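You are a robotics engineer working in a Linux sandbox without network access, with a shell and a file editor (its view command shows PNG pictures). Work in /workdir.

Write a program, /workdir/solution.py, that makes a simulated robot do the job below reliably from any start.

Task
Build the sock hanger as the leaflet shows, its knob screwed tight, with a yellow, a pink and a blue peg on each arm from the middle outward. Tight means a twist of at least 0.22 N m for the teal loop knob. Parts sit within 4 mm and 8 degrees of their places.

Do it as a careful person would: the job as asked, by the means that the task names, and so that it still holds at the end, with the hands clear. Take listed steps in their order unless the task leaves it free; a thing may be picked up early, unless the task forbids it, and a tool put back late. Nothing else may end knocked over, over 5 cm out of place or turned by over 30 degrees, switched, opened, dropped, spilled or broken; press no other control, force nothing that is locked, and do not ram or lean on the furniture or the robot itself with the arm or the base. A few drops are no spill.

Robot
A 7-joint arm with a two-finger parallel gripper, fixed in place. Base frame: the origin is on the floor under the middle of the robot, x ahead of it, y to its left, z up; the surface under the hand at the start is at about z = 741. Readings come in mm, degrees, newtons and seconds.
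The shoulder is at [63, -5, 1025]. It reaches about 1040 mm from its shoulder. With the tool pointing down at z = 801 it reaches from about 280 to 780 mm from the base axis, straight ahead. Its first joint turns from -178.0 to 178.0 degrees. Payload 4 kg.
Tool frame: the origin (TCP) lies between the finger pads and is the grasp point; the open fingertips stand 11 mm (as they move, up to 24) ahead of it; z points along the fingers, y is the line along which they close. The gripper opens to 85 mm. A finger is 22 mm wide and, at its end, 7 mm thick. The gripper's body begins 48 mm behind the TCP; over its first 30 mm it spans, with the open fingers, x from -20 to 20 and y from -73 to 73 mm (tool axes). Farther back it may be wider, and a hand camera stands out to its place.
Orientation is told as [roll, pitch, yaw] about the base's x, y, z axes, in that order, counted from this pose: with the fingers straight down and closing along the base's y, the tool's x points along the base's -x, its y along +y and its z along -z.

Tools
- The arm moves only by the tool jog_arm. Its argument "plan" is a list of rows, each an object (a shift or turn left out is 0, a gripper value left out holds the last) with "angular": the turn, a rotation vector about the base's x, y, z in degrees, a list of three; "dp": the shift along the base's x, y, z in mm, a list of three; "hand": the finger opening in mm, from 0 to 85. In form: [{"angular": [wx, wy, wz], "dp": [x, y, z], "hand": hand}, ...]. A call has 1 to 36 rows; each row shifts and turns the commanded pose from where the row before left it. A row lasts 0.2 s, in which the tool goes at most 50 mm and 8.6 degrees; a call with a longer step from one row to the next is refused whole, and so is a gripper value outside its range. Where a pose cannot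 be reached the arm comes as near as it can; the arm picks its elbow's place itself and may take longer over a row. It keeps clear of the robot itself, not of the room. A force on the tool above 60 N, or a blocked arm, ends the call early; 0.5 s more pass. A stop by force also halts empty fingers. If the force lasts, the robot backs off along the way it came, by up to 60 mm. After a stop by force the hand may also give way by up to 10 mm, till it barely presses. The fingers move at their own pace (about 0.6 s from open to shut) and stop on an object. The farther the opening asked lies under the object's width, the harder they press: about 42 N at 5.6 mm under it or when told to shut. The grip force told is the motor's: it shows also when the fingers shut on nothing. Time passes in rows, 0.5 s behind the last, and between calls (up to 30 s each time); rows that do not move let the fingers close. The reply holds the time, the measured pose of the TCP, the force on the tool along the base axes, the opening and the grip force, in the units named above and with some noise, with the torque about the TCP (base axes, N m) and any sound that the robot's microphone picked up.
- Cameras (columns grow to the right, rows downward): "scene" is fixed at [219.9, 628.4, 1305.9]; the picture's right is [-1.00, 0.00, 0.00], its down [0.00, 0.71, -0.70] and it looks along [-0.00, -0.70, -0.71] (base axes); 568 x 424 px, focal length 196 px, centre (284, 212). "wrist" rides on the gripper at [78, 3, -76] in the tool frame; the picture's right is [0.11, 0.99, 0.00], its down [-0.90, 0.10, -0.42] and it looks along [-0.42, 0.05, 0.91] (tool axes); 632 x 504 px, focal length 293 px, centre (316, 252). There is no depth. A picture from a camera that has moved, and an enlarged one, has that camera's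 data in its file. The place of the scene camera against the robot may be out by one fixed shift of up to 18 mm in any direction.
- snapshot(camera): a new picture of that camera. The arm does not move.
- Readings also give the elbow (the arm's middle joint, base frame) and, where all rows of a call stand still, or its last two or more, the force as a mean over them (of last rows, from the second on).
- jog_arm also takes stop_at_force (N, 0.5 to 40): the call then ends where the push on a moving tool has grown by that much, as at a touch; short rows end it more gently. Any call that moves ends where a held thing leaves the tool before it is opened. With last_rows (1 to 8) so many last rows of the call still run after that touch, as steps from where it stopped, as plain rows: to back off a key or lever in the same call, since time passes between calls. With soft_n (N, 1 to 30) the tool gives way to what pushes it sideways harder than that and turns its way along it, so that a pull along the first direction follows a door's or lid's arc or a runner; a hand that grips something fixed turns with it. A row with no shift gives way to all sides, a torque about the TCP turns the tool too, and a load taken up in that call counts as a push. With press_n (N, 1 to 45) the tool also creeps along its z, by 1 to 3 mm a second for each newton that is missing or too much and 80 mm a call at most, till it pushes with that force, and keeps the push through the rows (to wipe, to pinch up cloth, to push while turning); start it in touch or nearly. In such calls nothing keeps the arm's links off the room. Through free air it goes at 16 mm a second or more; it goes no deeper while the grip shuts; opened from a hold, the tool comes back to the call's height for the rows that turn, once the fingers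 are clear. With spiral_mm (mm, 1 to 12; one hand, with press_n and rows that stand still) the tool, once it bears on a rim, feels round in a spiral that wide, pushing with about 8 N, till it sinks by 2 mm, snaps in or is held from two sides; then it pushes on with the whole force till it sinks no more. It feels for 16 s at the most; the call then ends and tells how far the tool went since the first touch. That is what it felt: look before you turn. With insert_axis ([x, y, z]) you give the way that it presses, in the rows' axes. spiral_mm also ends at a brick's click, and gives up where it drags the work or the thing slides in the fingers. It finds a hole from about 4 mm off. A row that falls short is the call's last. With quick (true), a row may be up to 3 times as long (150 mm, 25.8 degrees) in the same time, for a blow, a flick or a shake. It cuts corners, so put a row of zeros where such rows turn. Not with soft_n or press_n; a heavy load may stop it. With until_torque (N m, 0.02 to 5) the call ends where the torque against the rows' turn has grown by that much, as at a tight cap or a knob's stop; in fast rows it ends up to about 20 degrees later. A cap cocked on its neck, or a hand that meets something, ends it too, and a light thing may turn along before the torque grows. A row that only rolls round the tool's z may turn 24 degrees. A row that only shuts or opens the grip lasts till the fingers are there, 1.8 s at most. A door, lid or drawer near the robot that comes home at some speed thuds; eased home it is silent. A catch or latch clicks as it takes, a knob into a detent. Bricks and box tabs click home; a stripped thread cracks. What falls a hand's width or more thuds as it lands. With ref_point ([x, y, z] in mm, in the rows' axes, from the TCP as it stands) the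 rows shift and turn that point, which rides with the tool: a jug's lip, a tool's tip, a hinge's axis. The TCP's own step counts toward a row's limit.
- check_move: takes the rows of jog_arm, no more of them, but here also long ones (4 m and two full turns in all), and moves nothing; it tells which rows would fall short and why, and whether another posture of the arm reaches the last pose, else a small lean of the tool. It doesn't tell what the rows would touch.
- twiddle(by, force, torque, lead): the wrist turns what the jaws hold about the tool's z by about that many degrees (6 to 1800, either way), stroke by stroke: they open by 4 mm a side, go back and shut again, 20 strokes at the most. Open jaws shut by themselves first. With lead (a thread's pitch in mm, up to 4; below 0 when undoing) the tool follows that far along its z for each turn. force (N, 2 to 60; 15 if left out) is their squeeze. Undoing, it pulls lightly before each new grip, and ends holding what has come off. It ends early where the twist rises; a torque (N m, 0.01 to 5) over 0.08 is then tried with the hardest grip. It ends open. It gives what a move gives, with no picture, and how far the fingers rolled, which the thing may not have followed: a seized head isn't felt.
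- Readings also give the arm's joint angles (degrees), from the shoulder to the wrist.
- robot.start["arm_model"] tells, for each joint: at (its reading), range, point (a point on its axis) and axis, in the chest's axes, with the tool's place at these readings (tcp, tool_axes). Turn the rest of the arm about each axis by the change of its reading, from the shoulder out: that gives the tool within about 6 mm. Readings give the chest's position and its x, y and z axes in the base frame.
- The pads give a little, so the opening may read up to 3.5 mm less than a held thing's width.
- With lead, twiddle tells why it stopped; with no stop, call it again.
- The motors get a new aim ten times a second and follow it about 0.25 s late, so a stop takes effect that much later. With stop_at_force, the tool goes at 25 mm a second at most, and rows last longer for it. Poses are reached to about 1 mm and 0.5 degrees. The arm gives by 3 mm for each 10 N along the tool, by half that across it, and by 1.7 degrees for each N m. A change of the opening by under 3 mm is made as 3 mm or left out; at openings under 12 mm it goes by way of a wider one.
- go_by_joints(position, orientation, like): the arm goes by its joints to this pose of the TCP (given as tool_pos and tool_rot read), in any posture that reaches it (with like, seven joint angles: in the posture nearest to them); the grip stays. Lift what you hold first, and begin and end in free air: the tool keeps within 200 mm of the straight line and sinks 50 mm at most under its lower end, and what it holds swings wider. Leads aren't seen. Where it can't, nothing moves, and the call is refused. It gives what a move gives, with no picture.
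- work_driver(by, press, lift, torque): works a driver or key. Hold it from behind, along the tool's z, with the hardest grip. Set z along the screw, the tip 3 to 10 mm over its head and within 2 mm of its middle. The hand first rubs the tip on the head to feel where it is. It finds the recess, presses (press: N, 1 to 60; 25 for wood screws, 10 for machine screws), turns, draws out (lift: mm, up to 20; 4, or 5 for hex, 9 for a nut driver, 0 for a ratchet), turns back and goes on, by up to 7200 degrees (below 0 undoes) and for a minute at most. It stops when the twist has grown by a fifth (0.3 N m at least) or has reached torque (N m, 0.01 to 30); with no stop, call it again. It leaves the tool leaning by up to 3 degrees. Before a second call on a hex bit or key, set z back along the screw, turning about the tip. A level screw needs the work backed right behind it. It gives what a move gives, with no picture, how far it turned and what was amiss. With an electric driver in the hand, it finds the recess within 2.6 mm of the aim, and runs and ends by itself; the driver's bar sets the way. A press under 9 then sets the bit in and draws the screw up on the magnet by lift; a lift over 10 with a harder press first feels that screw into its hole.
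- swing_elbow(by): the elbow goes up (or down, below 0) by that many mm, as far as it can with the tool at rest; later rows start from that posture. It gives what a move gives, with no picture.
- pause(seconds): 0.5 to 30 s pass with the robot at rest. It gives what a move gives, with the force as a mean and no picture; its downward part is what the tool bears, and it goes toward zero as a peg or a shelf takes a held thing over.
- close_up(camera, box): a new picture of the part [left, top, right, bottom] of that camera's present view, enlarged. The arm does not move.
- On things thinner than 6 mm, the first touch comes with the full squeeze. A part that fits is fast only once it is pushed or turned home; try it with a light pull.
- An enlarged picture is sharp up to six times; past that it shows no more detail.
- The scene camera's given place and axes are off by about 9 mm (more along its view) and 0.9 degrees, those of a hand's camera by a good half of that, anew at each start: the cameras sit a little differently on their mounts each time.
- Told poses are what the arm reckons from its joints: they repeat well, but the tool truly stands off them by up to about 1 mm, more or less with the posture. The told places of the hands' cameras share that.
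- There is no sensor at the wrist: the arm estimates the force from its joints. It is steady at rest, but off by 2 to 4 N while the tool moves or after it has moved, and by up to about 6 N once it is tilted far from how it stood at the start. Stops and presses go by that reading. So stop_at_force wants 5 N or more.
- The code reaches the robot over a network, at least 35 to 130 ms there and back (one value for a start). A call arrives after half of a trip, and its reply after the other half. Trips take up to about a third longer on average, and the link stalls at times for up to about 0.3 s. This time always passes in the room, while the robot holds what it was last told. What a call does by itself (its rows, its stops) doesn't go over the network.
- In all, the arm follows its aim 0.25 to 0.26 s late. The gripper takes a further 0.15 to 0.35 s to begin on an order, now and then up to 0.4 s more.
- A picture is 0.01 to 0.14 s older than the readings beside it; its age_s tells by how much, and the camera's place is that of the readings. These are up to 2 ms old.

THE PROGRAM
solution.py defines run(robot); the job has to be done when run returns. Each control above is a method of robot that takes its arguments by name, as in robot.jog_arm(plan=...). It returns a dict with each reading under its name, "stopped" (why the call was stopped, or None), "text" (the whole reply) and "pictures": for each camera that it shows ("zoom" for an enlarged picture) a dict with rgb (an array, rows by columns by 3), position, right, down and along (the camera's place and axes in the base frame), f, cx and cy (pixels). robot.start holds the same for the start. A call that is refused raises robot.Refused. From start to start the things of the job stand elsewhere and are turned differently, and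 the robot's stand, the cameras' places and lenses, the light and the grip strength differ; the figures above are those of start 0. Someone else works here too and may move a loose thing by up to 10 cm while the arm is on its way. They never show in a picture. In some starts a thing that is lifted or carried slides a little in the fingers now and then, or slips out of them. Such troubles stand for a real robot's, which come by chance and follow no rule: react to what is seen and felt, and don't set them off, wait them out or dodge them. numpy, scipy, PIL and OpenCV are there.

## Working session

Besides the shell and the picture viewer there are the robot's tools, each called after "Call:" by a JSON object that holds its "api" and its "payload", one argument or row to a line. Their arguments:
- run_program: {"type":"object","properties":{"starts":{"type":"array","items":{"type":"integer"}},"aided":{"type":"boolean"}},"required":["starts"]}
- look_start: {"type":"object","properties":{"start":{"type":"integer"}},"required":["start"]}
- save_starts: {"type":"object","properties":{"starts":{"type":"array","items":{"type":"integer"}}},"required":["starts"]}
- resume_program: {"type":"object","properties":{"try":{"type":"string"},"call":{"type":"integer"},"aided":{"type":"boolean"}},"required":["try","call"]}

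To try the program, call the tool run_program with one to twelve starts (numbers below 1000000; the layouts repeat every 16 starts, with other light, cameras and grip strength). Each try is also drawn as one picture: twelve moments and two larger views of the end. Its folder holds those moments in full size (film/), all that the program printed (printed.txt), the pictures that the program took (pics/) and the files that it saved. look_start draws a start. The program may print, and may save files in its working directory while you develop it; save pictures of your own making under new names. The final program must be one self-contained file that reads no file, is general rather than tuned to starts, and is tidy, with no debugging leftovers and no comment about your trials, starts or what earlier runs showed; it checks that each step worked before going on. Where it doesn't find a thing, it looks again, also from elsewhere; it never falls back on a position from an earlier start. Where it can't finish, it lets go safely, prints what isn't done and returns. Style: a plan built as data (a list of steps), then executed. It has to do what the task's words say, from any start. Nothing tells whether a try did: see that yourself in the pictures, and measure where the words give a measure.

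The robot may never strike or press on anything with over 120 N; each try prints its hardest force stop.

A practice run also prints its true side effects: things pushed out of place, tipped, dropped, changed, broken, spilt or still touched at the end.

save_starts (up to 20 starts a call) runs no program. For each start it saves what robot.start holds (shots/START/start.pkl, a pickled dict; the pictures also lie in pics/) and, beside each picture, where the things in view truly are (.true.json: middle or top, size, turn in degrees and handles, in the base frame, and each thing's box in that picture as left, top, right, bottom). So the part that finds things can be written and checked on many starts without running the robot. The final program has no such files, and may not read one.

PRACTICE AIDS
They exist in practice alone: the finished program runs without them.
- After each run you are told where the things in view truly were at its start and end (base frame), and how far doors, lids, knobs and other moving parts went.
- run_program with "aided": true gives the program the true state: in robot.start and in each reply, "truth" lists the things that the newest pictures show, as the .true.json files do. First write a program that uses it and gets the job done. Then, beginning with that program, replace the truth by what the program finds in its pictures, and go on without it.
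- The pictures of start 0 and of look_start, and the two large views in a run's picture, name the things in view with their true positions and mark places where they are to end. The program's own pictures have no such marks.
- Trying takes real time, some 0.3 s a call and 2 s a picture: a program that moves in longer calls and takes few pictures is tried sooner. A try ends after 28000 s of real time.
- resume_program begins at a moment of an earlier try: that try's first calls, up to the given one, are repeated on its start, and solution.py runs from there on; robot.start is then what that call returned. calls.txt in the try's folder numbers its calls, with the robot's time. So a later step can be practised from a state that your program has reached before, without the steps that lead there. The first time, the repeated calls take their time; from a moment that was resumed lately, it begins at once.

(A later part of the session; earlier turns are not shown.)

```bash
cd /workdir && cat src/20_vision.py src/25_search.py
```

```text
# ---------------------------------------------------------------- pictures and model fitting

# Hue in degrees, its tolerance, and the saturations between which a colour starts to count.
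COLOURS = {"teal": (176, 24, 0.14, 0.32), "blue": (223, 20, 0.12, 0.30), "pink": (336, 24, 0.10, 0.24)}


def likeness(rgb, colour):
    """How well each pixel of an image agrees with a part's colour, from 0 to 1."""
    hue, saturation, value = cv2.split(cv2.cvtColor(np.asarray(rgb, np.float32), cv2.COLOR_RGB2HSV))
    if colour == "white":
        return np.clip((0.36 - saturation) / 0.16, 0, 1) * np.clip((value - 70) / 70, 0, 1)
    if colour == "dark":
        return np.clip((32 - saturation * (value + 40)) / 12, 0, 1) * np.clip((170 - value) / 40, 0, 1)
    if colour == "yellow":
        return np.clip((saturation * hue - 22) / 6, 0, 1) * (np.abs(hue - 50) < 14)
    centre, width, dull, vivid = COLOURS[colour]
    return (np.clip(2.5 - 2 * np.abs(wrap(hue - centre)) / width, 0, 1)
            * np.clip((saturation - dull) / (vivid - dull), 0, 1) * np.clip((value - 10) / 15, 0, 1))


class View:
    """A picture with its pinhole camera; fix corrects the camera's told pose."""

    def __init__(self, picture, fix=np.eye(4), balance=(1, 1, 1)):
        left, _, right = np.linalg.svd(np.stack([picture[key] for key in ("right", "down", "along")], 1))
        self.told = pose(left @ right, picture["position"])
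        self.raw = np.asarray(picture["rgb"], np.float32)
        self.size = np.array(self.raw.shape[1::-1])
        self.focus = picture["f"]
        self.centre = np.array([picture["cx"], picture["cy"]]) - 0.5
        self.tool = None
        self.blockers = []
        self.correct(fix, balance)

    def correct(self, fix, balance):
        self.frame, self.rgb, self.blurs = self.told @ fix, self.raw * np.float32(balance), {}

    @property
    def eye(self):
        return self.frame[:3, 3]

    def project(self, points, frame=None):
        local = carry(inverse(self.frame if frame is None else frame), points)
        return self.focus * local[..., :2] / np.maximum(local[..., 2:], 1) + self.centre

    def inside(self, pixels, border=3):
        return np.all((pixels > border) & (pixels < self.size - 1 - border), axis=-1)

    def rays(self, pixels):
        flat = (np.asarray(pixels, float) - self.centre) / self.focus
        return np.concatenate([flat, np.ones_like(flat[..., :1])], -1) @ self.frame[:3, :3].T

    def on_level(self, pixels, z):
        rays = self.rays(pixels)
        return self.eye + rays * (z - self.eye[2]) / np.minimum(rays[..., 2:], -1e-3)

    def sample(self, pixels, blur=1):
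        if blur not in self.blurs:
            self.blurs[blur] = cv2.GaussianBlur(self.rgb, (0, 0), blur)
        return cv2.remap(self.blurs[blur], np.asarray(pixels, np.float32), None, cv2.INTER_LINEAR,
                         borderMode=cv2.BORDER_REPLICATE)

    def shows(self, points, others=(), margin=1.0):
        """Which points lie in the picture with nothing known in front of them."""
        seen = self.inside(self.project(points))
        for thing in itertools.chain(self.blockers, others):
            seen &= ~thing.hides(self.eye, points, margin)
        return seen


def colours_at(points, views, others=()):
    """The colours of those points that the views show."""
    return np.vstack([view.sample(view.project(points)[None])[0][view.shows(points, others)] for view in views])


def along_loop(corners, spacing):
    """Evenly spaced points of a closed polygon, and its direction at each."""
    sides = np.roll(corners, -1, 0) - corners
    lengths = np.linalg.norm(sides, axis=1) + 1e-9
    ends = np.cumsum(lengths)
    count = max(8, int(ends[-1] / spacing))
    walked = (np.arange(count) + 0.5) * ends[-1] / count
    side = np.searchsorted(ends, walked)
    return corners[side] + sides[side] * (1 - (ends[side] - walked) / lengths[side])[:, None], unit(sides[side])


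def contour(shape, eye, spacing):
    """The shape's edges as seen from an eye in its own frame.

    Gives points, for each the direction across its sight line that leads off the coloured
    face, and whether it belongs to the outline.
    """
    ahead = swing(UP, shape.middle - eye + 1e-6)[:3, :3]
    points, tangents, owners = [], [], []
    for number, solid in enumerate(shape.solids):
        local = (solid.points - eye) @ ahead
        order = cv2.convexHull(np.float32(1000 * local[:, :2] / np.maximum(local[:, 2:], 1)), returnPoints=False)
        loop, direction = along_loop(solid.points[order[:, 0]], spacing)
        points.append(loop)
        tangents.append(direction)
        owners.append(np.full(len(loop), number))
    for rim in shape.rims:
        if unit(eye - rim.corners.mean(0))[2] * rim.facing > 0.15:
            loop, direction = along_loop(rim.corners, spacing * (0.6 if rim.hole else 1))
            keep = rim.hole | (np.sum(np.cross(direction, UP) * unit(eye - loop), 1) > 0.15)
            points.append(loop[keep])
            tangents.append(direction[keep] * rim.facing * (1 if rim.hole else -1))
            owners.append(np.full(keep.sum(), -1))
    points, tangents, owners = np.vstack(points), np.vstack(tangents), np.concatenate(owners)
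    outline, keep = owners >= 0, np.ones(len(points), bool)
    for number, solid in enumerate(shape.solids):
        foreign = outline & (owners != number)
        keep[foreign] &= ~solid.crossed(eye, points[foreign], 0.05, beyond=9)
        keep[~outline] &= ~solid.crossed(eye, points[~outline], -0.1)
    for solid in shape.extras:
        keep &= ~solid.crossed(eye, points, 0)
    return points[keep], unit(np.cross(tangents, points - eye))[keep], outline[keep]


@dataclass
class Edges:
    """Model points, and for each the plane through the eye in which the picture shows it."""
    points: np.ndarray
    planes: np.ndarray
    weights: np.ndarray

    def misses(self, in_camera):
        return np.sum(carry(in_camera, self.points) * self.planes, 1)


def find_edges(thing, view, reach, others=()):
    """Searches the picture, up to reach mm across the thing's contour, for its edges."""
    eye = carry(inverse(thing.frame), view.eye)
    per_mm = view.focus / np.linalg.norm(eye - thing.shape.middle)
    points, across, outline = contour(thing.shape, eye, max(0.7, 4 / per_mm, reach / 3))
    keep = view.shows(carry(thing.frame, points), others)
    if keep.sum() < 8:
        return Edges(np.zeros((0, 3)), np.zeros((0, 3)), np.zeros(0))
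    points, across, outline = points[keep], across[keep], outline[keep]
    pixels = view.project(carry(thing.frame, points))
    planes = across @ thing.frame[:3, :3].T @ view.frame[:3, :3]
    normals = unit(planes[:, :2])
    tangents = normals[:, ::-1] * (-1, 1)

    span = max(2.5, reach * per_mm)
    step = max(0.75, span / 24)
    offsets = step * np.arange(-int(span / step) - 4, int(span / step) + 5)
    line = pixels[:, None] + offsets[:, None] * normals[:, None]
    profile = np.mean([view.sample(line + side * 1.5 * tangents[:, None], 0.8 if step < 1.6 else 1.6)
                       for side in (-1, 0, 1)], axis=0)
    like = likeness(profile, thing.shape.colour)
    slope = np.linalg.norm(profile[:, 2:] - profile[:, :-2], axis=2)[:, 2:-2]
    within, without = like[:, :-8], like[:, 8:]
    if thing.shape.colour == "white":
        light = profile.mean(2)
        darker = np.clip((light[:, :-8] - light[:, 8:]) / 10, 0.1, 1)
        within = np.maximum(within, 0.4) * np.where(outline[:, None], 1, darker)
    contrast = slope[:, 1:-1] / (slope[:, 1:-1] + 3 + 0.06 * profile[:, 4:-4].max(2))
    peak = (slope[:, 1:-1] >= slope[:, :-2]) & (slope[:, 1:-1] > slope[:, 2:])
    strength = peak * contrast * (0.1 + 0.9 * within) * np.where(outline[:, None], 1 - 0.6 * without, 1)
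    best = np.argmax(strength * np.exp(-0.5 * (offsets[4:-4] / span) ** 2), 1)
    each = np.arange(len(points))
    before, top, after = (slope[each, best + k] for k in range(3))
    found = offsets[4:-4][best] + step * np.clip((before - after) / (2 * (before - 2 * top + after) - 1e-6), -1, 1)

    flat = (pixels + found[:, None] * normals - view.centre) / view.focus
    planes = unit(np.c_[normals, -np.sum(normals * flat, 1)])
    return Edges(points, planes, np.clip((strength[each, best] - 0.08) / 0.17, 0, 1))


def nudge(motion):
    return shift(*motion[:3]) @ turn(*motion[3:6])


def fit(guess, views, slack=(8, 8, 8, 10, 10, 10), reach=5.0, others=(), axes=np.eye(4)):
    """Refines a thing's pose on one or more views.

    Slack is the expected error of the guess along and about the given axes. The result's
    quality is the share of its visible contour that lies on edges of the pictures.
    """
    pivot = pose(axes[:3, :3], guess.middle)
    start = inverse(pivot) @ guess.frame
    stiffness = 1 / np.r_[slack, np.full(3 * len(views) - 3, 0.3)] ** 2
    state = np.zeros(len(stiffness))
    pixel = max(np.linalg.norm(view.eye - guess.middle) / view.focus for view in views)
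    finest = max(0.5, 2.5 * pixel)

    def frame_in(number):
        sway = state[3 + 3 * number:6 + 3 * number] if number else np.zeros(3)
        return shift(*sway) @ pivot @ nudge(state) @ start

    for span in np.r_[reach, np.geomspace(max(reach, finest), finest, 5)]:
        edges = [find_edges(guess.at(frame_in(k)), view, span, others) for k, view in enumerate(views)]
        for tolerance in span * np.array([0.6, 0.4, 0.25, 0.18]):
            normal, pull = np.diag(stiffness), stiffness * state
            for k, (view, seen) in enumerate(zip(views, edges)):
                frame = frame_in(k)
                misses = seen.misses(inverse(view.frame) @ frame)
                planes = seen.planes @ view.frame[:3, :3].T
                slopes = np.zeros((len(misses), len(state)))
                slopes[:, :3] = planes @ pivot[:3, :3]
                levers = carry(inverse(pivot) @ frame, seen.points) - state[:3]
                slopes[:, 3:6] = np.radians(np.cross(levers, slopes[:, :3]))
                if k:
                    slopes[:, 3 + 3 * k:6 + 3 * k] = planes
                weights = seen.weights / (1 + (misses / tolerance) ** 2) ** 2 / (2 * tolerance) ** 2
                normal += slopes.T @ (slopes * weights[:, None])
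                pull += slopes.T @ (misses * weights)
            state -= np.linalg.solve(normal, pull)
    hits = np.concatenate([seen.weights * (np.abs(seen.misses(inverse(view.frame) @ frame_in(k))) < 0.5 * finest)
                           for k, (view, seen) in enumerate(zip(views, edges))])
    return guess.at(frame_in(0), hits.sum() / max(len(hits), 30))


def fill(thing, views, others=()):
    """The share of the thing's visible inside that has its colour."""
    colours = colours_at(carry(thing.frame, thing.shape.core), views, others)
    return likeness(colours[None], thing.shape.colour).mean() if len(colours) > 3 else 0.0
class Chart:
    """A square of a picture redrawn as if seen from above, true at the level of its middle."""

    def __init__(self, view, middle, half, grain, others=()):
        self.view, self.middle, self.grain = view, np.asarray(middle, float), grain
        ticks = np.arange(-half, half + grain, grain)
        self.points = self.middle + np.stack(np.broadcast_arrays(ticks[None], ticks[:, None], 0.0), -1)
        self.rgb = view.sample(view.project(self.points), 0.8)
        self.seen = view.shows(self.points.reshape(-1, 3), others).reshape(self.rgb.shape[:2])

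    def stencil(self, shape, frame):
        """Weights that reward the shape's silhouette and punish its holes and surround."""
        eye = self.view.eye

        def flatten(points):
            rays = carry(frame, points) - eye
            return (eye + rays * (self.middle[2] - eye[2]) / rays[:, 2:] - self.middle)[:, :2] / self.grain

        band = max(3, int(np.ceil(5 / self.grain)))
        half = int(np.abs(flatten(shape.points)).max()) + band + 2
        body, holes = np.zeros((2, 2 * half + 1, 2 * half + 1), np.uint8)
        slant = unit(eye - self.middle) @ frame[:3, 2]
        layers = [(body, solid.points) for solid in shape.solids]
        layers += [(holes, rim.corners) for rim in shape.rims if rim.hole and rim.facing * slant > 0.6]
        for layer, points in layers:
            cv2.fillConvexPoly(layer, cv2.convexHull(np.int32(16 * (flatten(points) + half))), 1, shift=4)
        surround = cv2.dilate(body, np.ones((3, 3), np.uint8), iterations=band) & ~body
        body &= ~holes
        share = min(0.5, 3 * holes.sum() / body.sum())
        return np.float32(body / body.sum() - share * holes / max(holes.sum(), 1) - (1 - share) * surround / surround.sum())

    def in_line(self, shape, rest, point):
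        """The frame rest, shifted level till the shape's middle is seen at that point of the chart."""
        middle, ray = carry(rest, shape.middle), point - self.view.eye
        return shift(*(self.view.eye + ray * (middle[2] - self.view.eye[2]) / ray[2] - middle)) @ rest

    def spot(self, shape, rests, like, count):
        """Scores and frames, each a shifted one of rests, at which the shape best covers the map like."""
        like = np.float32(np.where(self.seen, like, 0.25))
        stencils = (self.stencil(shape, self.in_line(shape, rest, self.middle)) for rest in rests)
        scores = np.array([cv2.filter2D(like, -1, stencil, borderType=cv2.BORDER_CONSTANT) for stencil in stencils])
        top, which = scores.max(0), scores.argmax(0)
        peaks = np.argwhere((top >= cv2.dilate(top, np.ones((11, 11), np.uint8))) & (top > 0.25))
        peaks = sorted(map(tuple, peaks), key=lambda cell: -top[cell])[:count]
        return [(top[cell], self.in_line(shape, rests[which[cell]], self.points[cell])) for cell in peaks]


def find_hub(view, middle, half):
    """The best match of the stand's hub near a point, or None."""
    shape, chart = stand_shape(1), Chart(view, middle, half, max(1, half / 130))
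    hubs = []
    for level in middle[2] + np.array([-20, -7, 7, 20]):
        rests = [shift(z=level) @ turn(z=yaw) for yaw in range(0, 90, 10)]
        hubs += [fit(Thing("stand", shape, frame), [view], (10, 10, 15, 1.5, 1.5, 8), 4)
                 for _, frame in chart.spot(shape, rests, chart.rgb.min(2) / 128, 2)]
    return best(hubs) if hubs and best(hubs).quality > 0.7 else None


def find_leaflet(views, near):
    """Tries every place behind a point of the table for a pale board with wood round its foot."""
    def border(inset):
        edge = LEAFLET_WIDTH / 2 - inset
        return ([(0, y, 2 * inset) for y in np.linspace(-195, 195, 10)]
                + [(0, y, z) for y in (-edge, edge) for z in (25, 50, 75, 100)])

    places = near + [(x, y, 0) for x in range(50, 520, 12) for y in range(-360, 360, 12)]
    dullness = [np.clip(rgb.min(2) / (rgb.max(2) + 15), 0.5, 0.8)
                for rgb in (cv2.GaussianBlur(view.rgb, (0, 0), 2) for view in views)]
    found = []
    for yaw in range(-42, 43, 3):
        points = places[:, None] + carry(turn(z=yaw) @ turn(y=LEAFLET_LEAN), border(12) + border(-12))
        scores = 0
        for view, dull in zip(views, dullness):
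            values = cv2.remap(dull, np.float32(view.project(points)), None, cv2.INTER_NEAREST, borderValue=np.nan)
            within, without = np.split(values, 2, axis=1)
            scores += np.nansum(np.clip(within - without, -0.08, 0.08), axis=1)
        found.append((scores.max(), shift(*places[scores.argmax()]) @ turn(z=yaw)))
    return best(fit(Thing("leaflet", leaflet_shape(), frame), views, (12, 12, 1, 0.3, 0.3, 3), 12)
                for _, frame in sorted(found, key=lambda entry: -entry[0])[:4])


def calibrate(sightings):
    """Solves for the camera's true seat, the kit's scale and the hub's pose.

    Each sighting is a view and the hub, of scale 1, as fitted to that view alone.
    """
    def sure_edges(view, hub):
        edges = find_edges(hub, view, 0.6)
        pixel = np.linalg.norm(view.eye - hub.middle) / view.focus
        edges.weights *= (np.abs(edges.misses(inverse(view.frame) @ hub.frame)) < 1.2 * pixel) / pixel
        return edges

    def model(x):
        return nudge(x[:6]), shift(*x[6:9]) @ turn(z=x[9]), x[10]

    def misses(x):
        fix, hub, scale = model(x)
        sways = x[11:].reshape(-1, 3)
        terms = [x[:3] / 6, x[3:6] / 0.7, sways.ravel() / 0.3]
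        for (view, _), edges, sway in zip(sightings, seen, sways):
            sized = inverse(view.told @ fix) @ shift(*sway) @ hub @ np.diag([scale, scale, scale, 1])
            terms.append(edges.weights * edges.misses(sized))
        return np.concatenate(terms)

    seen = [sure_edges(*sighting) for sighting in sightings]
    first = sightings[0][1].frame
    x = np.r_[np.zeros(6), first[:3, 3], bearing(first[:3, 0]), 1, np.zeros(3 * len(sightings))]
    x = least_squares(misses, x).x
    return *model(x), np.abs(x[11:]).max()
```

```bash
cd /workdir && cat src/30_scene.py src/40_arm.py src/50_pilot.py
```

```text
# ---------------------------------------------------------------- what is where

ON_TABLE = (8, 8, 1, 0.2, 0.2, 4)
HANGING = (4, 4, 0.02, 0.02, 0.02, 10)


class Scene:
    """The table's height, the fixtures, the loose parts and the parts built in so far."""

    def __init__(self):
        self.table = ROUGH_TABLE
        self.scale = 1.0
        self.kinds = {}
        self.fixtures = {}
        self.loose = []
        self.built = {}

    def things(self, *but):
        return [thing for thing in (*self.fixtures.values(), *self.loose, *self.built.values()) if thing not in but]

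    def clearance(self, moving, *but):
        return min([carry(moving.frame, moving.shape.wire)[:, 2].min() - self.table, ROOMY]
                   + [thing.clearance(moving) for thing in self.things(*but)])

    def spots(self, name, views, middle, half):
        """Guesses at things of a kind near a point, the likeliest first."""
        kind, spots = self.kinds[name], []
        for view in views:
            chart = Chart(view, (*middle[:2], self.table + 20), half, half / 120, self.things())
            like = likeness(chart.rgb, kind.shape.colour)
            for (lie, height), first in itertools.product(kind.rests, (0, 180)):
                rests = [shift(z=self.table + height) @ turn(z=yaw) @ lie @ shift(*-kind.shape.middle)
                         for yaw in range(first, first + 180, kind.yaw_step)]
                spots += chart.spot(kind.shape, rests, like, 5)
        return [Thing(name, kind.shape, frame, score) for score, frame in sorted(spots, key=lambda spot: -spot[0])]

    def find(self, name, views, middle, half, slack=(6, 6, 10, 8, 8, 8)):
        """The things of a kind, not known so far, that the views show near a point; the surest first."""
        def settled(guess):
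            thing = fit(fit(guess, views, slack, 5, others), views, slack, 3, others)
            odd = thing.frame[2, 2] < -0.7 or thing.points[:, 2].min() < self.table - 5
            return thing.at(thing.frame, thing.quality * min(1, 1.15 * fill(thing, views, others)) * (0.8 if odd else 1))

        def covers(front, thing):
            core = carry(thing.frame, thing.shape.core)
            return np.mean([front.hides(view.eye, core, 2, beyond=9) for view in views]) > 0.45

        others, tried, found = self.things(), [], []
        for guess in self.spots(name, views, middle, half):
            if sum(covers(thing, guess) * (1 + 4 * (thing.quality > 0.75)) for thing in tried) < 8:
                tried.append(settled(guess))
        for thing in sorted(tried, key=lambda thing: -thing.quality):
            if thing.quality > 0.3 and not any(covers(better, thing) for better in found):
                twins = [settled(thing.at(thing.frame @ twin)) for twin in self.kinds[name].twins]
                found.append(best([thing] + twins))
        return sorted(found, key=lambda thing: -thing.quality)

    def mats(self, name, views, middle, half):
        return [fit(guess, views, ON_TABLE, 8, self.things()) for guess in self.spots(name, views, middle, half)]

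    def pegs_on(self, rack, views):
        """The pegs that hang in the rack."""
        pegs, others = [], self.things(*self.loose) + [rack]
        for rail, place in itertools.product((-1, 0, 1), (-1.5, -0.5, 0.5, 1.5)):
            frame = rack.frame @ shift(*self.scale * np.array([rail * RAIL_PITCH, place * PEG_PITCH, RAIL_HEIGHT])) @ turn(z=90)
            colours = colours_at(carry(frame, rectangle(3, 12, HEAD_HEIGHT - 2)), views, others)
            for name in PEGS:
                shape = self.kinds[name].shape
                if len(colours) and likeness(colours[None], shape.colour).mean() > 0.45:
                    pegs.append(Thing(name, shape, frame))
        return pegs
# ---------------------------------------------------------------- the arm

def tool_frame(reading):
    return pose(Rotation.from_euler("xyz", reading["tool_rot"], degrees=True).as_matrix(), reading["tool_pos"]) @ DOWN


def lean_and_spin(frame):
    """Splits a tool orientation into a spin about the vertical and a lean away from it."""
    lean = swing(-UP, frame[:3, 2])
    return turn_between(np.eye(4), lean), bearing((inverse(lean) @ frame @ DOWN)[:3, 0])


class Reach:
    """An elbow-up model of the arm, for judging poses before the robot is asked."""

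    def __init__(self, start):
        model = start["arm_model"]
        base, shoulder, _, elbow, _, wrist, _ = np.array(model["point"])
        self.shoulder = np.array([base[0], base[1], shoulder[2]]) + start["chest position"]
        self.upper = np.linalg.norm(elbow - shoulder)
        self.fore = np.linalg.norm(wrist - elbow)
        self.hand = np.linalg.norm(model["tcp"] - wrist)

    def wrist(self, frame):
        return frame[:3, 3] - self.hand * frame[:3, 2] - self.shoulder

    def outward(self, point):
        return unit((point - self.shoulder) * (1, 1, 0))

    def joints(self, frame):
        """The elbow's bend and the three wrist angles."""
        wrist = self.wrist(frame)
        bend = np.arccos(np.clip((wrist @ wrist - self.upper ** 2 - self.fore ** 2) / (2 * self.upper * self.fore), -1, 1))
        pitch = (np.arctan2(np.hypot(*wrist[:2]), wrist[2])
                 + np.arctan2(self.upper * np.sin(bend), self.fore + self.upper * np.cos(bend)))
        rest = turn(y=-np.degrees(pitch)) @ turn(z=-bearing(wrist)) @ frame
        return np.degrees([bend, -np.arctan2(rest[1, 2], rest[0, 2]), np.arccos(np.clip(rest[2, 2], -1, 1)),
                           np.arctan2(rest[2, 1], rest[2, 0])])

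    def strain(self, frame):
        """Zero for a comfortable pose, growing toward the joints' ends, infinite beyond them."""
        bend, twist, flex, roll = self.joints(frame)
        shares = np.array([(36 - bend) / 20, (bend - 122) / 18, (abs(twist) - 70) / 50,
                           (35 - flex) / 20, (flex - 102) / 11, (abs(roll) - 140) / 32])
        return np.inf if shares.max() > 1 else np.sum(np.maximum(shares, 0) ** 2)

    def drawn_in(self, frame):
        """The frame, moved level toward the shoulder as far as the arm's length demands."""
        wrist = self.wrist(frame)
        excess = np.hypot(*wrist[:2]) - np.sqrt((0.99 * (self.upper + self.fore)) ** 2 - wrist[2] ** 2)
        return shift(*(-max(excess, 0) * unit(wrist * (1, 1, 0)))) @ frame

    def winding(self, frame, twist, roll):
        """The tool's spin, counted with the full turn that these wrist angles stand for."""
        rough = bearing(self.wrist(frame)) + 0.7 * twist + roll - 180
        return rough + wrap(lean_and_spin(frame)[1] - rough)

    def line(self, start, goal, spin=None, step=40.0):
        """Frames, one a row, from start to goal; spin is the turn about the vertical on the way."""
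        (lean, first), (last_lean, last) = lean_and_spin(start), lean_and_spin(goal)
        spin = wrap(last - first) if spin is None else spin
        rows = int(max(gap(start, goal)[0] / step, (abs(spin) + np.linalg.norm(last_lean - lean)) / 8)) + 1
        return [shift(*(start[:3, 3] + share * (goal - start)[:3, 3])) @ turn(*(lean + share * (last_lean - lean)))
                @ turn(z=first + share * spin) @ DOWN for share in np.arange(1, rows + 1) / rows]


class Arm:
    """The robot's controls in terms of frames, and its wrist camera."""

    def __init__(self, robot):
        self.robot = robot
        self.reading = robot.start
        self.reach = Reach(robot.start)
        self.lens = View(robot.snapshot(camera="wrist")["pictures"]["wrist"])
        self.mount = inverse(self.frame) @ self.lens.told
        self.fix = np.eye(4)
        self.balance = np.ones(3)

    @property
    def frame(self):
        return tool_frame(self.reading)

    @property
    def opening(self):
        return self.reading["opening"]

    @property
    def force(self):
        return np.array(self.reading["ft_force"])

    def do(self, control, **arguments):
        try:
            self.reading = getattr(self.robot, control)(**arguments)
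        except self.robot.Refused as refusal:
            raise Trouble(f"{control} was refused: {refusal}") from None
        return self.reading

    def rows(self, frames):
        rows, here = [], self.frame
        for frame in frames:
            distance, degrees = gap(here, frame)
            parts = int(max(distance / 49, degrees / 8.5)) + 1
            rows += parts * [{"dp": ((frame - here)[:3, 3] / parts).tolist(),
                              "angular": (turn_between(here, frame) / parts).tolist()}]
            here = frame
        return rows

    def follow(self, frames, **options):
        """Goes through the frames and settles; gives the reason if the robot stopped short."""
        rows = self.rows(frames) + [{}, {}]
        for first in range(0, len(rows), 36):
            if self.do("jog_arm", plan=rows[first:first + 36], **options)["stopped"]:
                break
        return self.reading["stopped"]

    def slide(self, goal, step=40.0, **options):
        return self.follow(self.reach.line(self.frame, goal, step=step), **options)

    def spin_to(self, goal):
        """The turn about the vertical that leads to the goal within the wrist's range."""
        joints = self.reading["joint angles"]
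        _, twist, _, roll = self.reach.joints(goal)
        return self.reach.winding(goal, twist, roll) - self.reach.winding(self.frame, joints[4], joints[6])

    def grip(self, opening):
        self.do("jog_arm", plan=[{"hand": float(np.clip(opening, 0, 85))}, {}, {}])

    def vantage(self, frame, opening=None):
        """The camera of the whole picture with the tool at that frame."""
        view = copy.copy(self.lens)
        view.frame = frame @ self.mount @ self.fix
        view.blockers = [Thing("fingers", finger_shape(round(self.opening if opening is None else opening)), frame)]
        return view

    def look(self, points=None, margin=8.0):
        """A picture, enlarged to the given points with a margin in mm round them."""
        whole = self.vantage(self.frame)
        middle, size = whole.size / 2, whole.size
        if points is not None:
            pixels = np.clip(whole.project(points), 0, whole.size)
            border = margin * whole.focus / max(carry(inverse(whole.frame), points)[:, 2].min(), 80)
            size = whole.size * np.clip(((np.ptp(pixels, axis=0) + 2 * border) / whole.size).max(), 1 / 6, 1)
            middle = np.clip((pixels.min(0) + pixels.max(0)) / 2, size / 2, whole.size - size / 2)
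        corners = np.r_[middle - size / 2, middle + size / 2].round().astype(int).tolist()
        view = View(self.robot.close_up(camera="wrist", box=corners)["pictures"]["zoom"], self.fix, self.balance)
        view.tool = view.told @ inverse(self.mount)
        view.blockers = [whole.blockers[0].at(view.tool)]
        return view
# ---------------------------------------------------------------- getting about

class Pilot:
    """Takes the hand, and what it holds, through the scene without touching anything."""

    def __init__(self, arm, scene):
        self.arm, self.scene, self.reach = arm, scene, arm.reach
        self.held = None

    def room(self, frame):
        moving = [hand_at(frame, self.arm.opening)]
        if self.held:
            moving.append(self.held.at(frame @ self.held.frame))
        return min(self.scene.clearance(thing) for thing in moving)

    def routes(self, goal):
        start, spin, line = self.arm.frame, self.arm.spin_to(goal), self.reach.line
        yield line(start, goal, spin)
        for height, backward in itertools.product(range(130, 431, 50), (False, True)):
            up, over = (self.raised(frame, self.scene.table + height, backward) for frame in (start, goal))
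            yield line(start, up) + line(up, over, spin) + line(over, goal)

    def raised(self, frame, level, backward):
        way = -frame[:3, 2] / max(-frame[2, 2], 0.6) if backward else UP
        return self.reach.drawn_in(shift(*way * max(level - frame[2, 3], 0)) @ frame)

    def clear(self, frames):
        ends = [(frame[:3, 3], self.room(frame)) for frame in (frames[0], frames[-1])]
        halfway = [turn(*turn_between(a, b) / 2) @ pose(a[:3, :3]) + shift(*(a + b)[:3, 3] / 2) - np.eye(4)
                   for a, b in zip(frames, frames[1:])]
        return all(self.room(frame) > min(22, *(room + np.linalg.norm(frame[:3, 3] - end) / 5 - 3 for end, room in ends))
                   for frame in frames + halfway)

    def route(self, goal):
        """The first way to the goal that is clear and, if there is such a one, easy on the joints."""
        awkward = None
        for frames in self.routes(goal):
            frames = [self.reach.drawn_in(frame) for frame in frames]
            easy = all(self.reach.strain(frame) < np.inf for frame in frames[2:])
            if (easy or not awkward) and self.clear([self.arm.frame] + frames):
                if easy:
                    return frames
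                awkward = frames
        return awkward

    def travel(self, goal):
        for _ in range(3):
            frames = self.route(goal)
            if not frames:
                raise Trouble("there is no clear way for the hand")
            stopped = self.arm.follow(frames)
            if stopped:
                raise Trouble(f"the arm was stopped: {stopped}")
            distance, degrees = gap(self.arm.frame, frames[-1])
            if distance < 6 and degrees < 2:
                return
        raise Trouble("the arm does not get where it is sent")

    def viewpoints(self, middle, distance, spins):
        """Tool frames whose camera has the point in the clear part of its picture."""
        sight = np.array([-0.17, 0, 0.985])
        for lean, side, spin in itertools.product(range(-30, 61, 15), range(-40, 41, 20), spins):
            frame = turn(z=bearing(self.reach.outward(middle))) @ turn(side, -lean) @ turn(z=spin) @ DOWN
            yield shift(*middle - carry(frame, distance * sight + self.arm.mount[:3, 3])) @ frame, carry(frame, sight)

    def look_at(self, points, distance, earlier=(), spins=range(60, 301, 30), but=()):
        """Takes a picture of the points, from another side than the earlier views."""
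        middle, options = points.mean(0), []
        for frame, sight in self.viewpoints(middle, distance, spins):
            cost = 2 * self.reach.strain(frame) + (angle(sight, -UP) / 35) ** 2
            if cost < np.inf:
                cost += gap(self.arm.frame, frame)[0] / 500 + abs(self.arm.spin_to(frame)) / 250
                cost += sum(4 * np.exp(-(angle(sight, middle - view.eye) / 24) ** 2) for view in earlier)
                options.append((cost, frame))

        def hidden(frame):
            if self.room(frame) < 20:
                return np.inf
            return 6 * np.mean(~self.arm.vantage(frame).shows(points, self.scene.things(*but)))

        frame = cheapest(options, hidden)
        if frame is None:
            raise Trouble("the camera cannot get a view")
        self.travel(frame)
        return self.arm.look(points)


def cheapest(options, surcharge):
    """The option, of (cost, option) pairs, that costs least with its slow-to-reckon surcharge."""
    lowest, choice = np.inf, None
    for cost, option in sorted(options, key=lambda pair: pair[0]):
        if cost >= lowest:
            break
        cost += surcharge(option)
        if cost < lowest:
            lowest, choice = cost, option
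    return choice
```

```bash
cd /workdir && cat src/60_scout.py src/70_handler.py dev/x_phys.py dev/build.py
```

```text
# ---------------------------------------------------------------- finding things

KIT = {"arm": 4, "cover": 1, "knob": 1, **dict.fromkeys(PEGS, 4)}
SWEEPS = [(520, (70, 47, 24, 1)), (440, (-50, -25, 0, 25, 50, 75))]


class Scout:
    """Looks about and keeps the scene up to date."""

    def __init__(self, pilot):
        self.pilot, self.arm, self.scene = pilot, pilot.arm, pilot.scene
        self.overviews = []

    def survey(self):
        """Finds the stand, the leaflet, the rack and the tray, with the parts on them."""
        self.arm.grip(85)
        wanted = {"stand": self.find_stand, "leaflet": self.find_leaflet, "rack": self.find_rack, "tray": self.find_tray}
        for radius, bearings in SWEEPS:
            for heading in bearings:
                self.pilot.travel(shift(*self.arm.reach.shoulder[:2], self.scene.table + 390) @ turn(z=heading)
                                  @ shift(radius) @ turn(y=-10) @ turn(z=-90) @ DOWN)
                self.overviews.append(self.arm.look())
            try:
                for name, finder in wanted.items():
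                    if name not in self.scene.fixtures:
                        self.scene.fixtures[name] = finder()
                return
            except Trouble as trouble:
                print(f"Looking again, as {trouble}.")
        raise Trouble("the kit was not found")

    def find_stand(self):
        """Finds the stand and, on it, the camera's seat and colour cast and the kit's size."""
        arm, scene = self.arm, self.scene
        sightings = [(view, find_hub(view, (*view.eye[:2], ROUGH_TABLE + HUB_HEIGHT), 330)) for view in self.overviews]
        if not any(hub for _, hub in sightings):
            raise Trouble("the stand is not in sight")
        top, close = best(hub for _, hub in sightings if hub).frame[:3, 3], []
        for spin, distance in ((270, 210), (270, 270), (200, 210), (90, 210), (90, 270), (150, 240), (230, 240)):
            close.append(self.pilot.look_at(top + circle(55, 0), distance, close, [spin]))
            sightings = [pair for pair in sightings + [(close[-1], find_hub(close[-1], top, 70))] if pair[1]]
            if sum(view in close for view, _ in sightings) >= 5:
                fix, hub, scale, sway = calibrate(sightings)
                if sway < 1.5 and abs(scale - 1) < 0.1:
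                    break
        else:
            raise Trouble("the views of the stand do not agree")
        stand = Thing("stand", stand_shape(scale), hub)
        scene.table, scene.scale, scene.kinds = hub[2, 3] - scale * HUB_HEIGHT, scale, kinds_of(scale)
        for view in close:
            view.correct(fix, 1)
        white = np.median(colours_at(carry(hub, scale * circle(HUB_RADIUS - 3, 0)), close), axis=0)
        arm.fix, arm.balance = fix, white.mean() / white
        for view in self.overviews:
            view.correct(fix, arm.balance)
        return stand

    def find_leaflet(self):
        leaflet = find_leaflet(self.overviews, np.r_[self.scene.fixtures["stand"].middle[:2], self.scene.table])
        if leaflet.quality < 0.5:
            raise Trouble("the leaflet is not in sight")
        return leaflet

    def find_rack(self):
        def likeliest(racks, views):
            return max(racks, key=lambda rack: 3 * rack.quality + len(scene.pegs_on(rack, views)))

        scene = self.scene
        racks = [rack for view in self.overviews for rack in scene.mats("rack", [view], view.eye, 420)]
        if racks:
            rack = likeliest(racks, self.overviews)
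            views = self.two_views(rack.middle + 35 * UP, 160)
            rack = likeliest([fit(rack.at(rack.frame @ shift(rails * scene.scale * RAIL_PITCH)), views, ON_TABLE, 8)
                              for rails in (-1, 0, 1)], views)
            pegs = scene.pegs_on(rack, views)
            if len(pegs) > 8:
                scene.loose += pegs
                return rack
        raise Trouble("the rack of pegs is not in sight")

    def find_tray(self):
        scene = self.scene
        arms = [fit(guess, [view]) for view in self.overviews for guess in scene.spots("arm", [view], view.eye, 380)[:12]]
        middles = [arm.middle for arm in arms if arm.quality > 0.7]
        if not middles:
            raise Trouble("the arms are not in sight")
        middle = np.median(middles, axis=0)
        middle += 35 * self.arm.reach.outward(middle)
        views = self.two_views(middle, 220)
        for name in ("arm", "cover", "knob"):
            self.take_stock(name, views, middle, 260)
        trays = scene.mats("tray", views, middle, 260)
        if not trays or best(trays).quality < 0.5:
            raise Trouble("the tray is not in sight")
        return best(trays)

    def two_views(self, middle, radius):
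        views = []
        for _ in range(2):
            views.append(self.pilot.look_at(middle + circle(radius, 0, 16), 170 + 0.85 * radius, views,
                                            but=self.scene.loose))
        return views

    def take_stock(self, name, views, middle, half):
        """Notes the parts of a kind that the views show, with a closer look at doubtful ones."""
        scene = self.scene
        for part in scene.find(name, views, middle, half):
            if sum(thing.kind == name for thing in scene.things()) == KIT[name]:
                break
            if part.quality < 0.8:
                size = np.linalg.norm(np.ptp(part.shape.points, axis=0)) / 2
                part = best([part] + scene.find(name, self.two_views(part.middle, size + 15), part.middle, size + 40))
            if part.quality > 0.6:
                scene.loose.append(part)

    def second_look(self, thing, slack, view=None):
        """The thing as a picture from the hand's present place shows it."""
        views, others = [view or self.arm.look(thing.points, 15)], self.scene.things(thing)
        seen = fit(thing, views, slack, 4, others)
        return seen.at(seen.frame, seen.quality * min(1, 1.15 * fill(seen, views, others)))
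# ---------------------------------------------------------------- taking and putting

BACK = 55.0
IN_HAND = (3, 0.7, 0.3, 0.3, 6, 0.3)


@dataclass(eq=False)
class Move:
    """A part, a grip on it and the frame that it is to get."""
    part: Thing
    grip: Grip
    goal: np.ndarray


def hangs(part):
    return part.kind in PEGS and part.frame[2, 2] > 0.9


class Handler:
    """Chooses grips, picks parts up and puts them down."""

    def __init__(self, scout):
        self.scout, self.pilot, self.arm, self.scene = scout, scout.pilot, scout.arm, scout.scene

    def lift_of(self, part):
        return self.scene.scale * SHANK_LENGTH + 8 if hangs(part) else 35

    def free_way(self, tool, opening, *but):
        return all(self.scene.clearance(hand_at(tool @ shift(z=-back), opening), *but) > 0.7 for back in (0, 25, BACK))

    def play(self, part, grip):
        """The widest gap beside each finger with which the hand gets to that grip, or 0."""
        tool = part.frame @ grip.frame
        lifted = (hand_at(shift(z=share * self.lift_of(part)) @ tool, grip.width) for share in (0, 0.5, 1))
        if (part.clearance(hand_at(tool, grip.width + 14)) < 1
                or any(self.scene.clearance(hand, part) < 0.7 for hand in lifted)):
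            return 0
        return next((play for play in (10, 7, 5, 3.5, 2.5) if self.free_way(tool, grip.width + 3 * play, part)), 0)

    def drop(self, move):
        """How far over its goal the part must be let go for the fingers to stay clear."""
        return next((drop for drop in (0, 1.5, 3, 5, 8, 11)
                     if self.free_way(shift(z=drop) @ move.goal @ move.grip.frame, move.grip.width + 8, move.part)), np.inf)

    def choose(self, parts, goals):
        """The easiest move of one of the parts to one of the goals, or None."""
        def effort(tool):
            low = self.arm.reach.strain(tool)
            return max(low, self.arm.reach.strain(shift(z=60) @ tool)) if low < np.inf else low

        def surcharge(move):
            gaps = play(move.part, move.grip)
            return (10 - gaps) / 6 + self.drop(move) / 10 if gaps else np.inf

        play, options = functools.cache(self.play), []
        for part in parts:
            for grip in self.scene.kinds[part.kind].grips:
                tool = part.frame @ grip.frame
                cost = grip.cost + effort(tool)
                if cost < np.inf:
                    options += [(cost + effort(goal @ grip.frame), Move(part, grip, goal)) for goal in goals]
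        return cheapest(options, surcharge)

    def creep(self, goal, way, stages, force=8):
        """Comes up to the goal along a direction, in stages that each undo the drift of the last.

        Tells whether the hand met something.
        """
        return any(self.arm.slide(shift(*-left * way) @ goal, 5, stop_at_force=force) for left in stages)

    def take(self, move):
        arm, scene, part, grip = self.arm, self.scene, move.part, move.grip
        note("take", part.kind, part.frame, "grip", grip.frame, grip.width, grip.cost, self.play(part, grip))  #D
        arm.grip(grip.width + 2 * self.play(part, grip))
        self.pilot.travel(arm.reach.drawn_in(part.frame @ grip.frame @ shift(z=-BACK)))
        seen = self.scout.second_look(part, HANGING if hangs(part) else (5, 5, 0.3, 1, 1, 5))
        note("  seen", inverse(part.frame) @ seen.frame, seen.quality)  #D
        if seen.quality < 0.5:
            raise Trouble(f"the {part.kind} is no longer where it was")
        part.frame = seen.frame
        tool = part.frame @ grip.frame
        arm.slide(tool @ shift(z=-32))
        if self.creep(tool, tool[:3, 2], (18, 4, 0)) and gap(arm.frame, tool)[0] > 3:
            arm.slide(tool @ shift(z=-BACK))
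            raise Trouble(f"the fingers met something on their way to the {part.kind}")
        arm.grip(0)
        note("  shut", arm.opening, inverse(tool) @ arm.frame, arm.force)  #D
        scene.loose.remove(part)
        self.pilot.held = part.at(inverse(arm.frame) @ part.frame)
        self.pilot.held.frame[1, 3] = inverse(grip.frame)[1, 3]
        arm.slide(shift(z=self.lift_of(part)) @ arm.frame, 10)
        note("  lifted", arm.opening, arm.force, arm.reading["stopped"])  #D

    def view_held(self, view):
        """Measures how the part sits in the fingers."""
        held = self.pilot.held
        pads = view.tool @ shift(z=fingertip(self.arm.opening) - 7)
        seen = best(fit(held.at(pads @ turn(y=tilt) @ inverse(pads) @ view.tool @ held.frame), [view], IN_HAND, 3,
                        self.scene.things(), view.tool) for tilt in (0, -6, 6))
        note("  held", inverse(view.tool @ held.frame) @ seen.frame, seen.quality)  #D
        self.pilot.held = held.at(inverse(view.tool) @ seen.frame)

    def let_go(self, width):
        arm = self.arm
        part = self.pilot.held.at(arm.frame @ self.pilot.held.frame)
        arm.grip(width + 10)
        self.pilot.held = None
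        arm.slide(arm.reach.drawn_in(arm.frame @ shift(z=-BACK)), 15)
        return part
def run(robot):
    import pickle
    arm=Arm(robot); scene=Scene(); pilot=Pilot(arm,scene); scout=Scout(pilot); H=Handler(scout)
    scout.survey(); s=scene.scale
    note('scale',s*100,'table',scene.table,'fix',arm.fix)
    def save(tag): pickle.dump((arm.fix,arm.balance,s,scene.table,[[(k,t.kind,t.frame) for k,t in d] for d in (scene.fixtures.items(),enumerate(scene.loose),scene.built.items())],pilot.held and (pilot.held.kind,pilot.held.frame)),open('state%d.pkl'%(len(robot.log)-1),'wb')); note('SAVED',tag)
    stand=scene.fixtures['stand']
    def fitin(kind,host,rel,E,key,last=False):
        spins=scene.kinds[kind].spins
        m=H.choose([t for t in scene.loose if t.kind==kind],[host.frame@rel@turn(z=a) for a in spins]); rel=inverse(host.frame)@m.goal
        drop=H.drop(m); H.take(m); seat=m.goal
        tool=lambda h:shift(z=h)@seat@inverse(pilot.held.frame)
        pilot.travel(tool(E+30)); arm.slide(tool(E+12))
        for k in range(2):
            v=arm.look(np.vstack([carry(arm.frame@pilot.held.frame,pilot.held.shape.points),carry(seat,circle(25,0)) if host is not stand else host.points]))
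            H.view_held(v); h=fit(host,[v],(3,3,.02,.01,.01,1) if host is stand else (3,3,.1,.5,.5,2),3,scene.things(host)+[pilot.held.at(v.tool@pilot.held.frame)]); note('  host',inverse(host.frame)@h.frame,h.quality); seat=h.frame@rel
            arm.slide(tool(E+7-4*k),5); note('  err',inverse(seat)@arm.frame@pilot.held.frame,arm.force)
        save(kind)
        if last: return
        for h in (E+1,E-3,E-8,drop+3,drop):
            st=arm.slide(tool(h),5,stop_at_force=8); note('  at',h,inverse(seat)@arm.frame@pilot.held.frame,arm.force,st and st[:70],arm.reading.get('sound'))
            if st: break
        p=H.let_go(m.grip.width); p.frame=seat; scene.built[key]=p
        v=arm.look(np.vstack([p.points,host.points])); q=scout.second_look(p,(3,3,3,3,3,3),v); h=scout.second_look(host,(3,3,3,1,1,1),v)
        note('  result',inverse(h.frame@rel)@q.frame,q.quality,h.quality,inverse(host.frame)@h.frame); p.frame=host.frame@inverse(h.frame)@q.frame
    for k in range(4): fitin('arm',stand,turn(z=90*k)@shift(s*SOCKET_OFFSET),s*TENON_DEPTH,k)
    fitin('cover',stand,shift(z=s*BAR_HEIGHT),s*(STUD_HEIGHT-BAR_HEIGHT),'cover')
    kn=[t for t in scene.loose if t.kind=='knob'][0]
    try: fitin('knob',stand,shift(z=s*STUD_HEIGHT),0,'knob',True)
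    except Trouble as e:
        note(e); scene.loose.remove(kn); arm.grip(85); scout.take_stock('knob',scout.two_views(kn.middle,130),kn.middle,160)
        fitin('knob',stand,shift(z=s*STUD_HEIGHT),0,'knob',True)
import glob,sys
src='\n\n'.join(open(f).read() for f in sorted(glob.glob('/workdir/src/*.py')))
DBG='''
def desc(T): return np.r_[T[:3,3],Rotation.from_matrix(T[:3,:3]).as_euler('xyz',degrees=True)].round(1)
def note(*a): print(*[desc(x) if getattr(x,'shape',0)==(4,4) else '%.2f'%x if isinstance(x,(float,np.floating)) else x for x in a])
'''
open('/workdir/dev/sol.py','w').write(src+DBG)
if len(sys.argv)>1:
    if sys.argv[1]=='final': out=''.join(l for l in src.splitlines(True) if not l.rstrip().endswith('#D'))
    else: out=src+DBG+'\n\n'+open('/workdir/dev/rec.py').read()+''.join('\n\n'+open(f).read() for f in sys.argv[2:])+'\nrun=recorded(run)\n'
    open('/workdir/solution.py','w').write(out)
```

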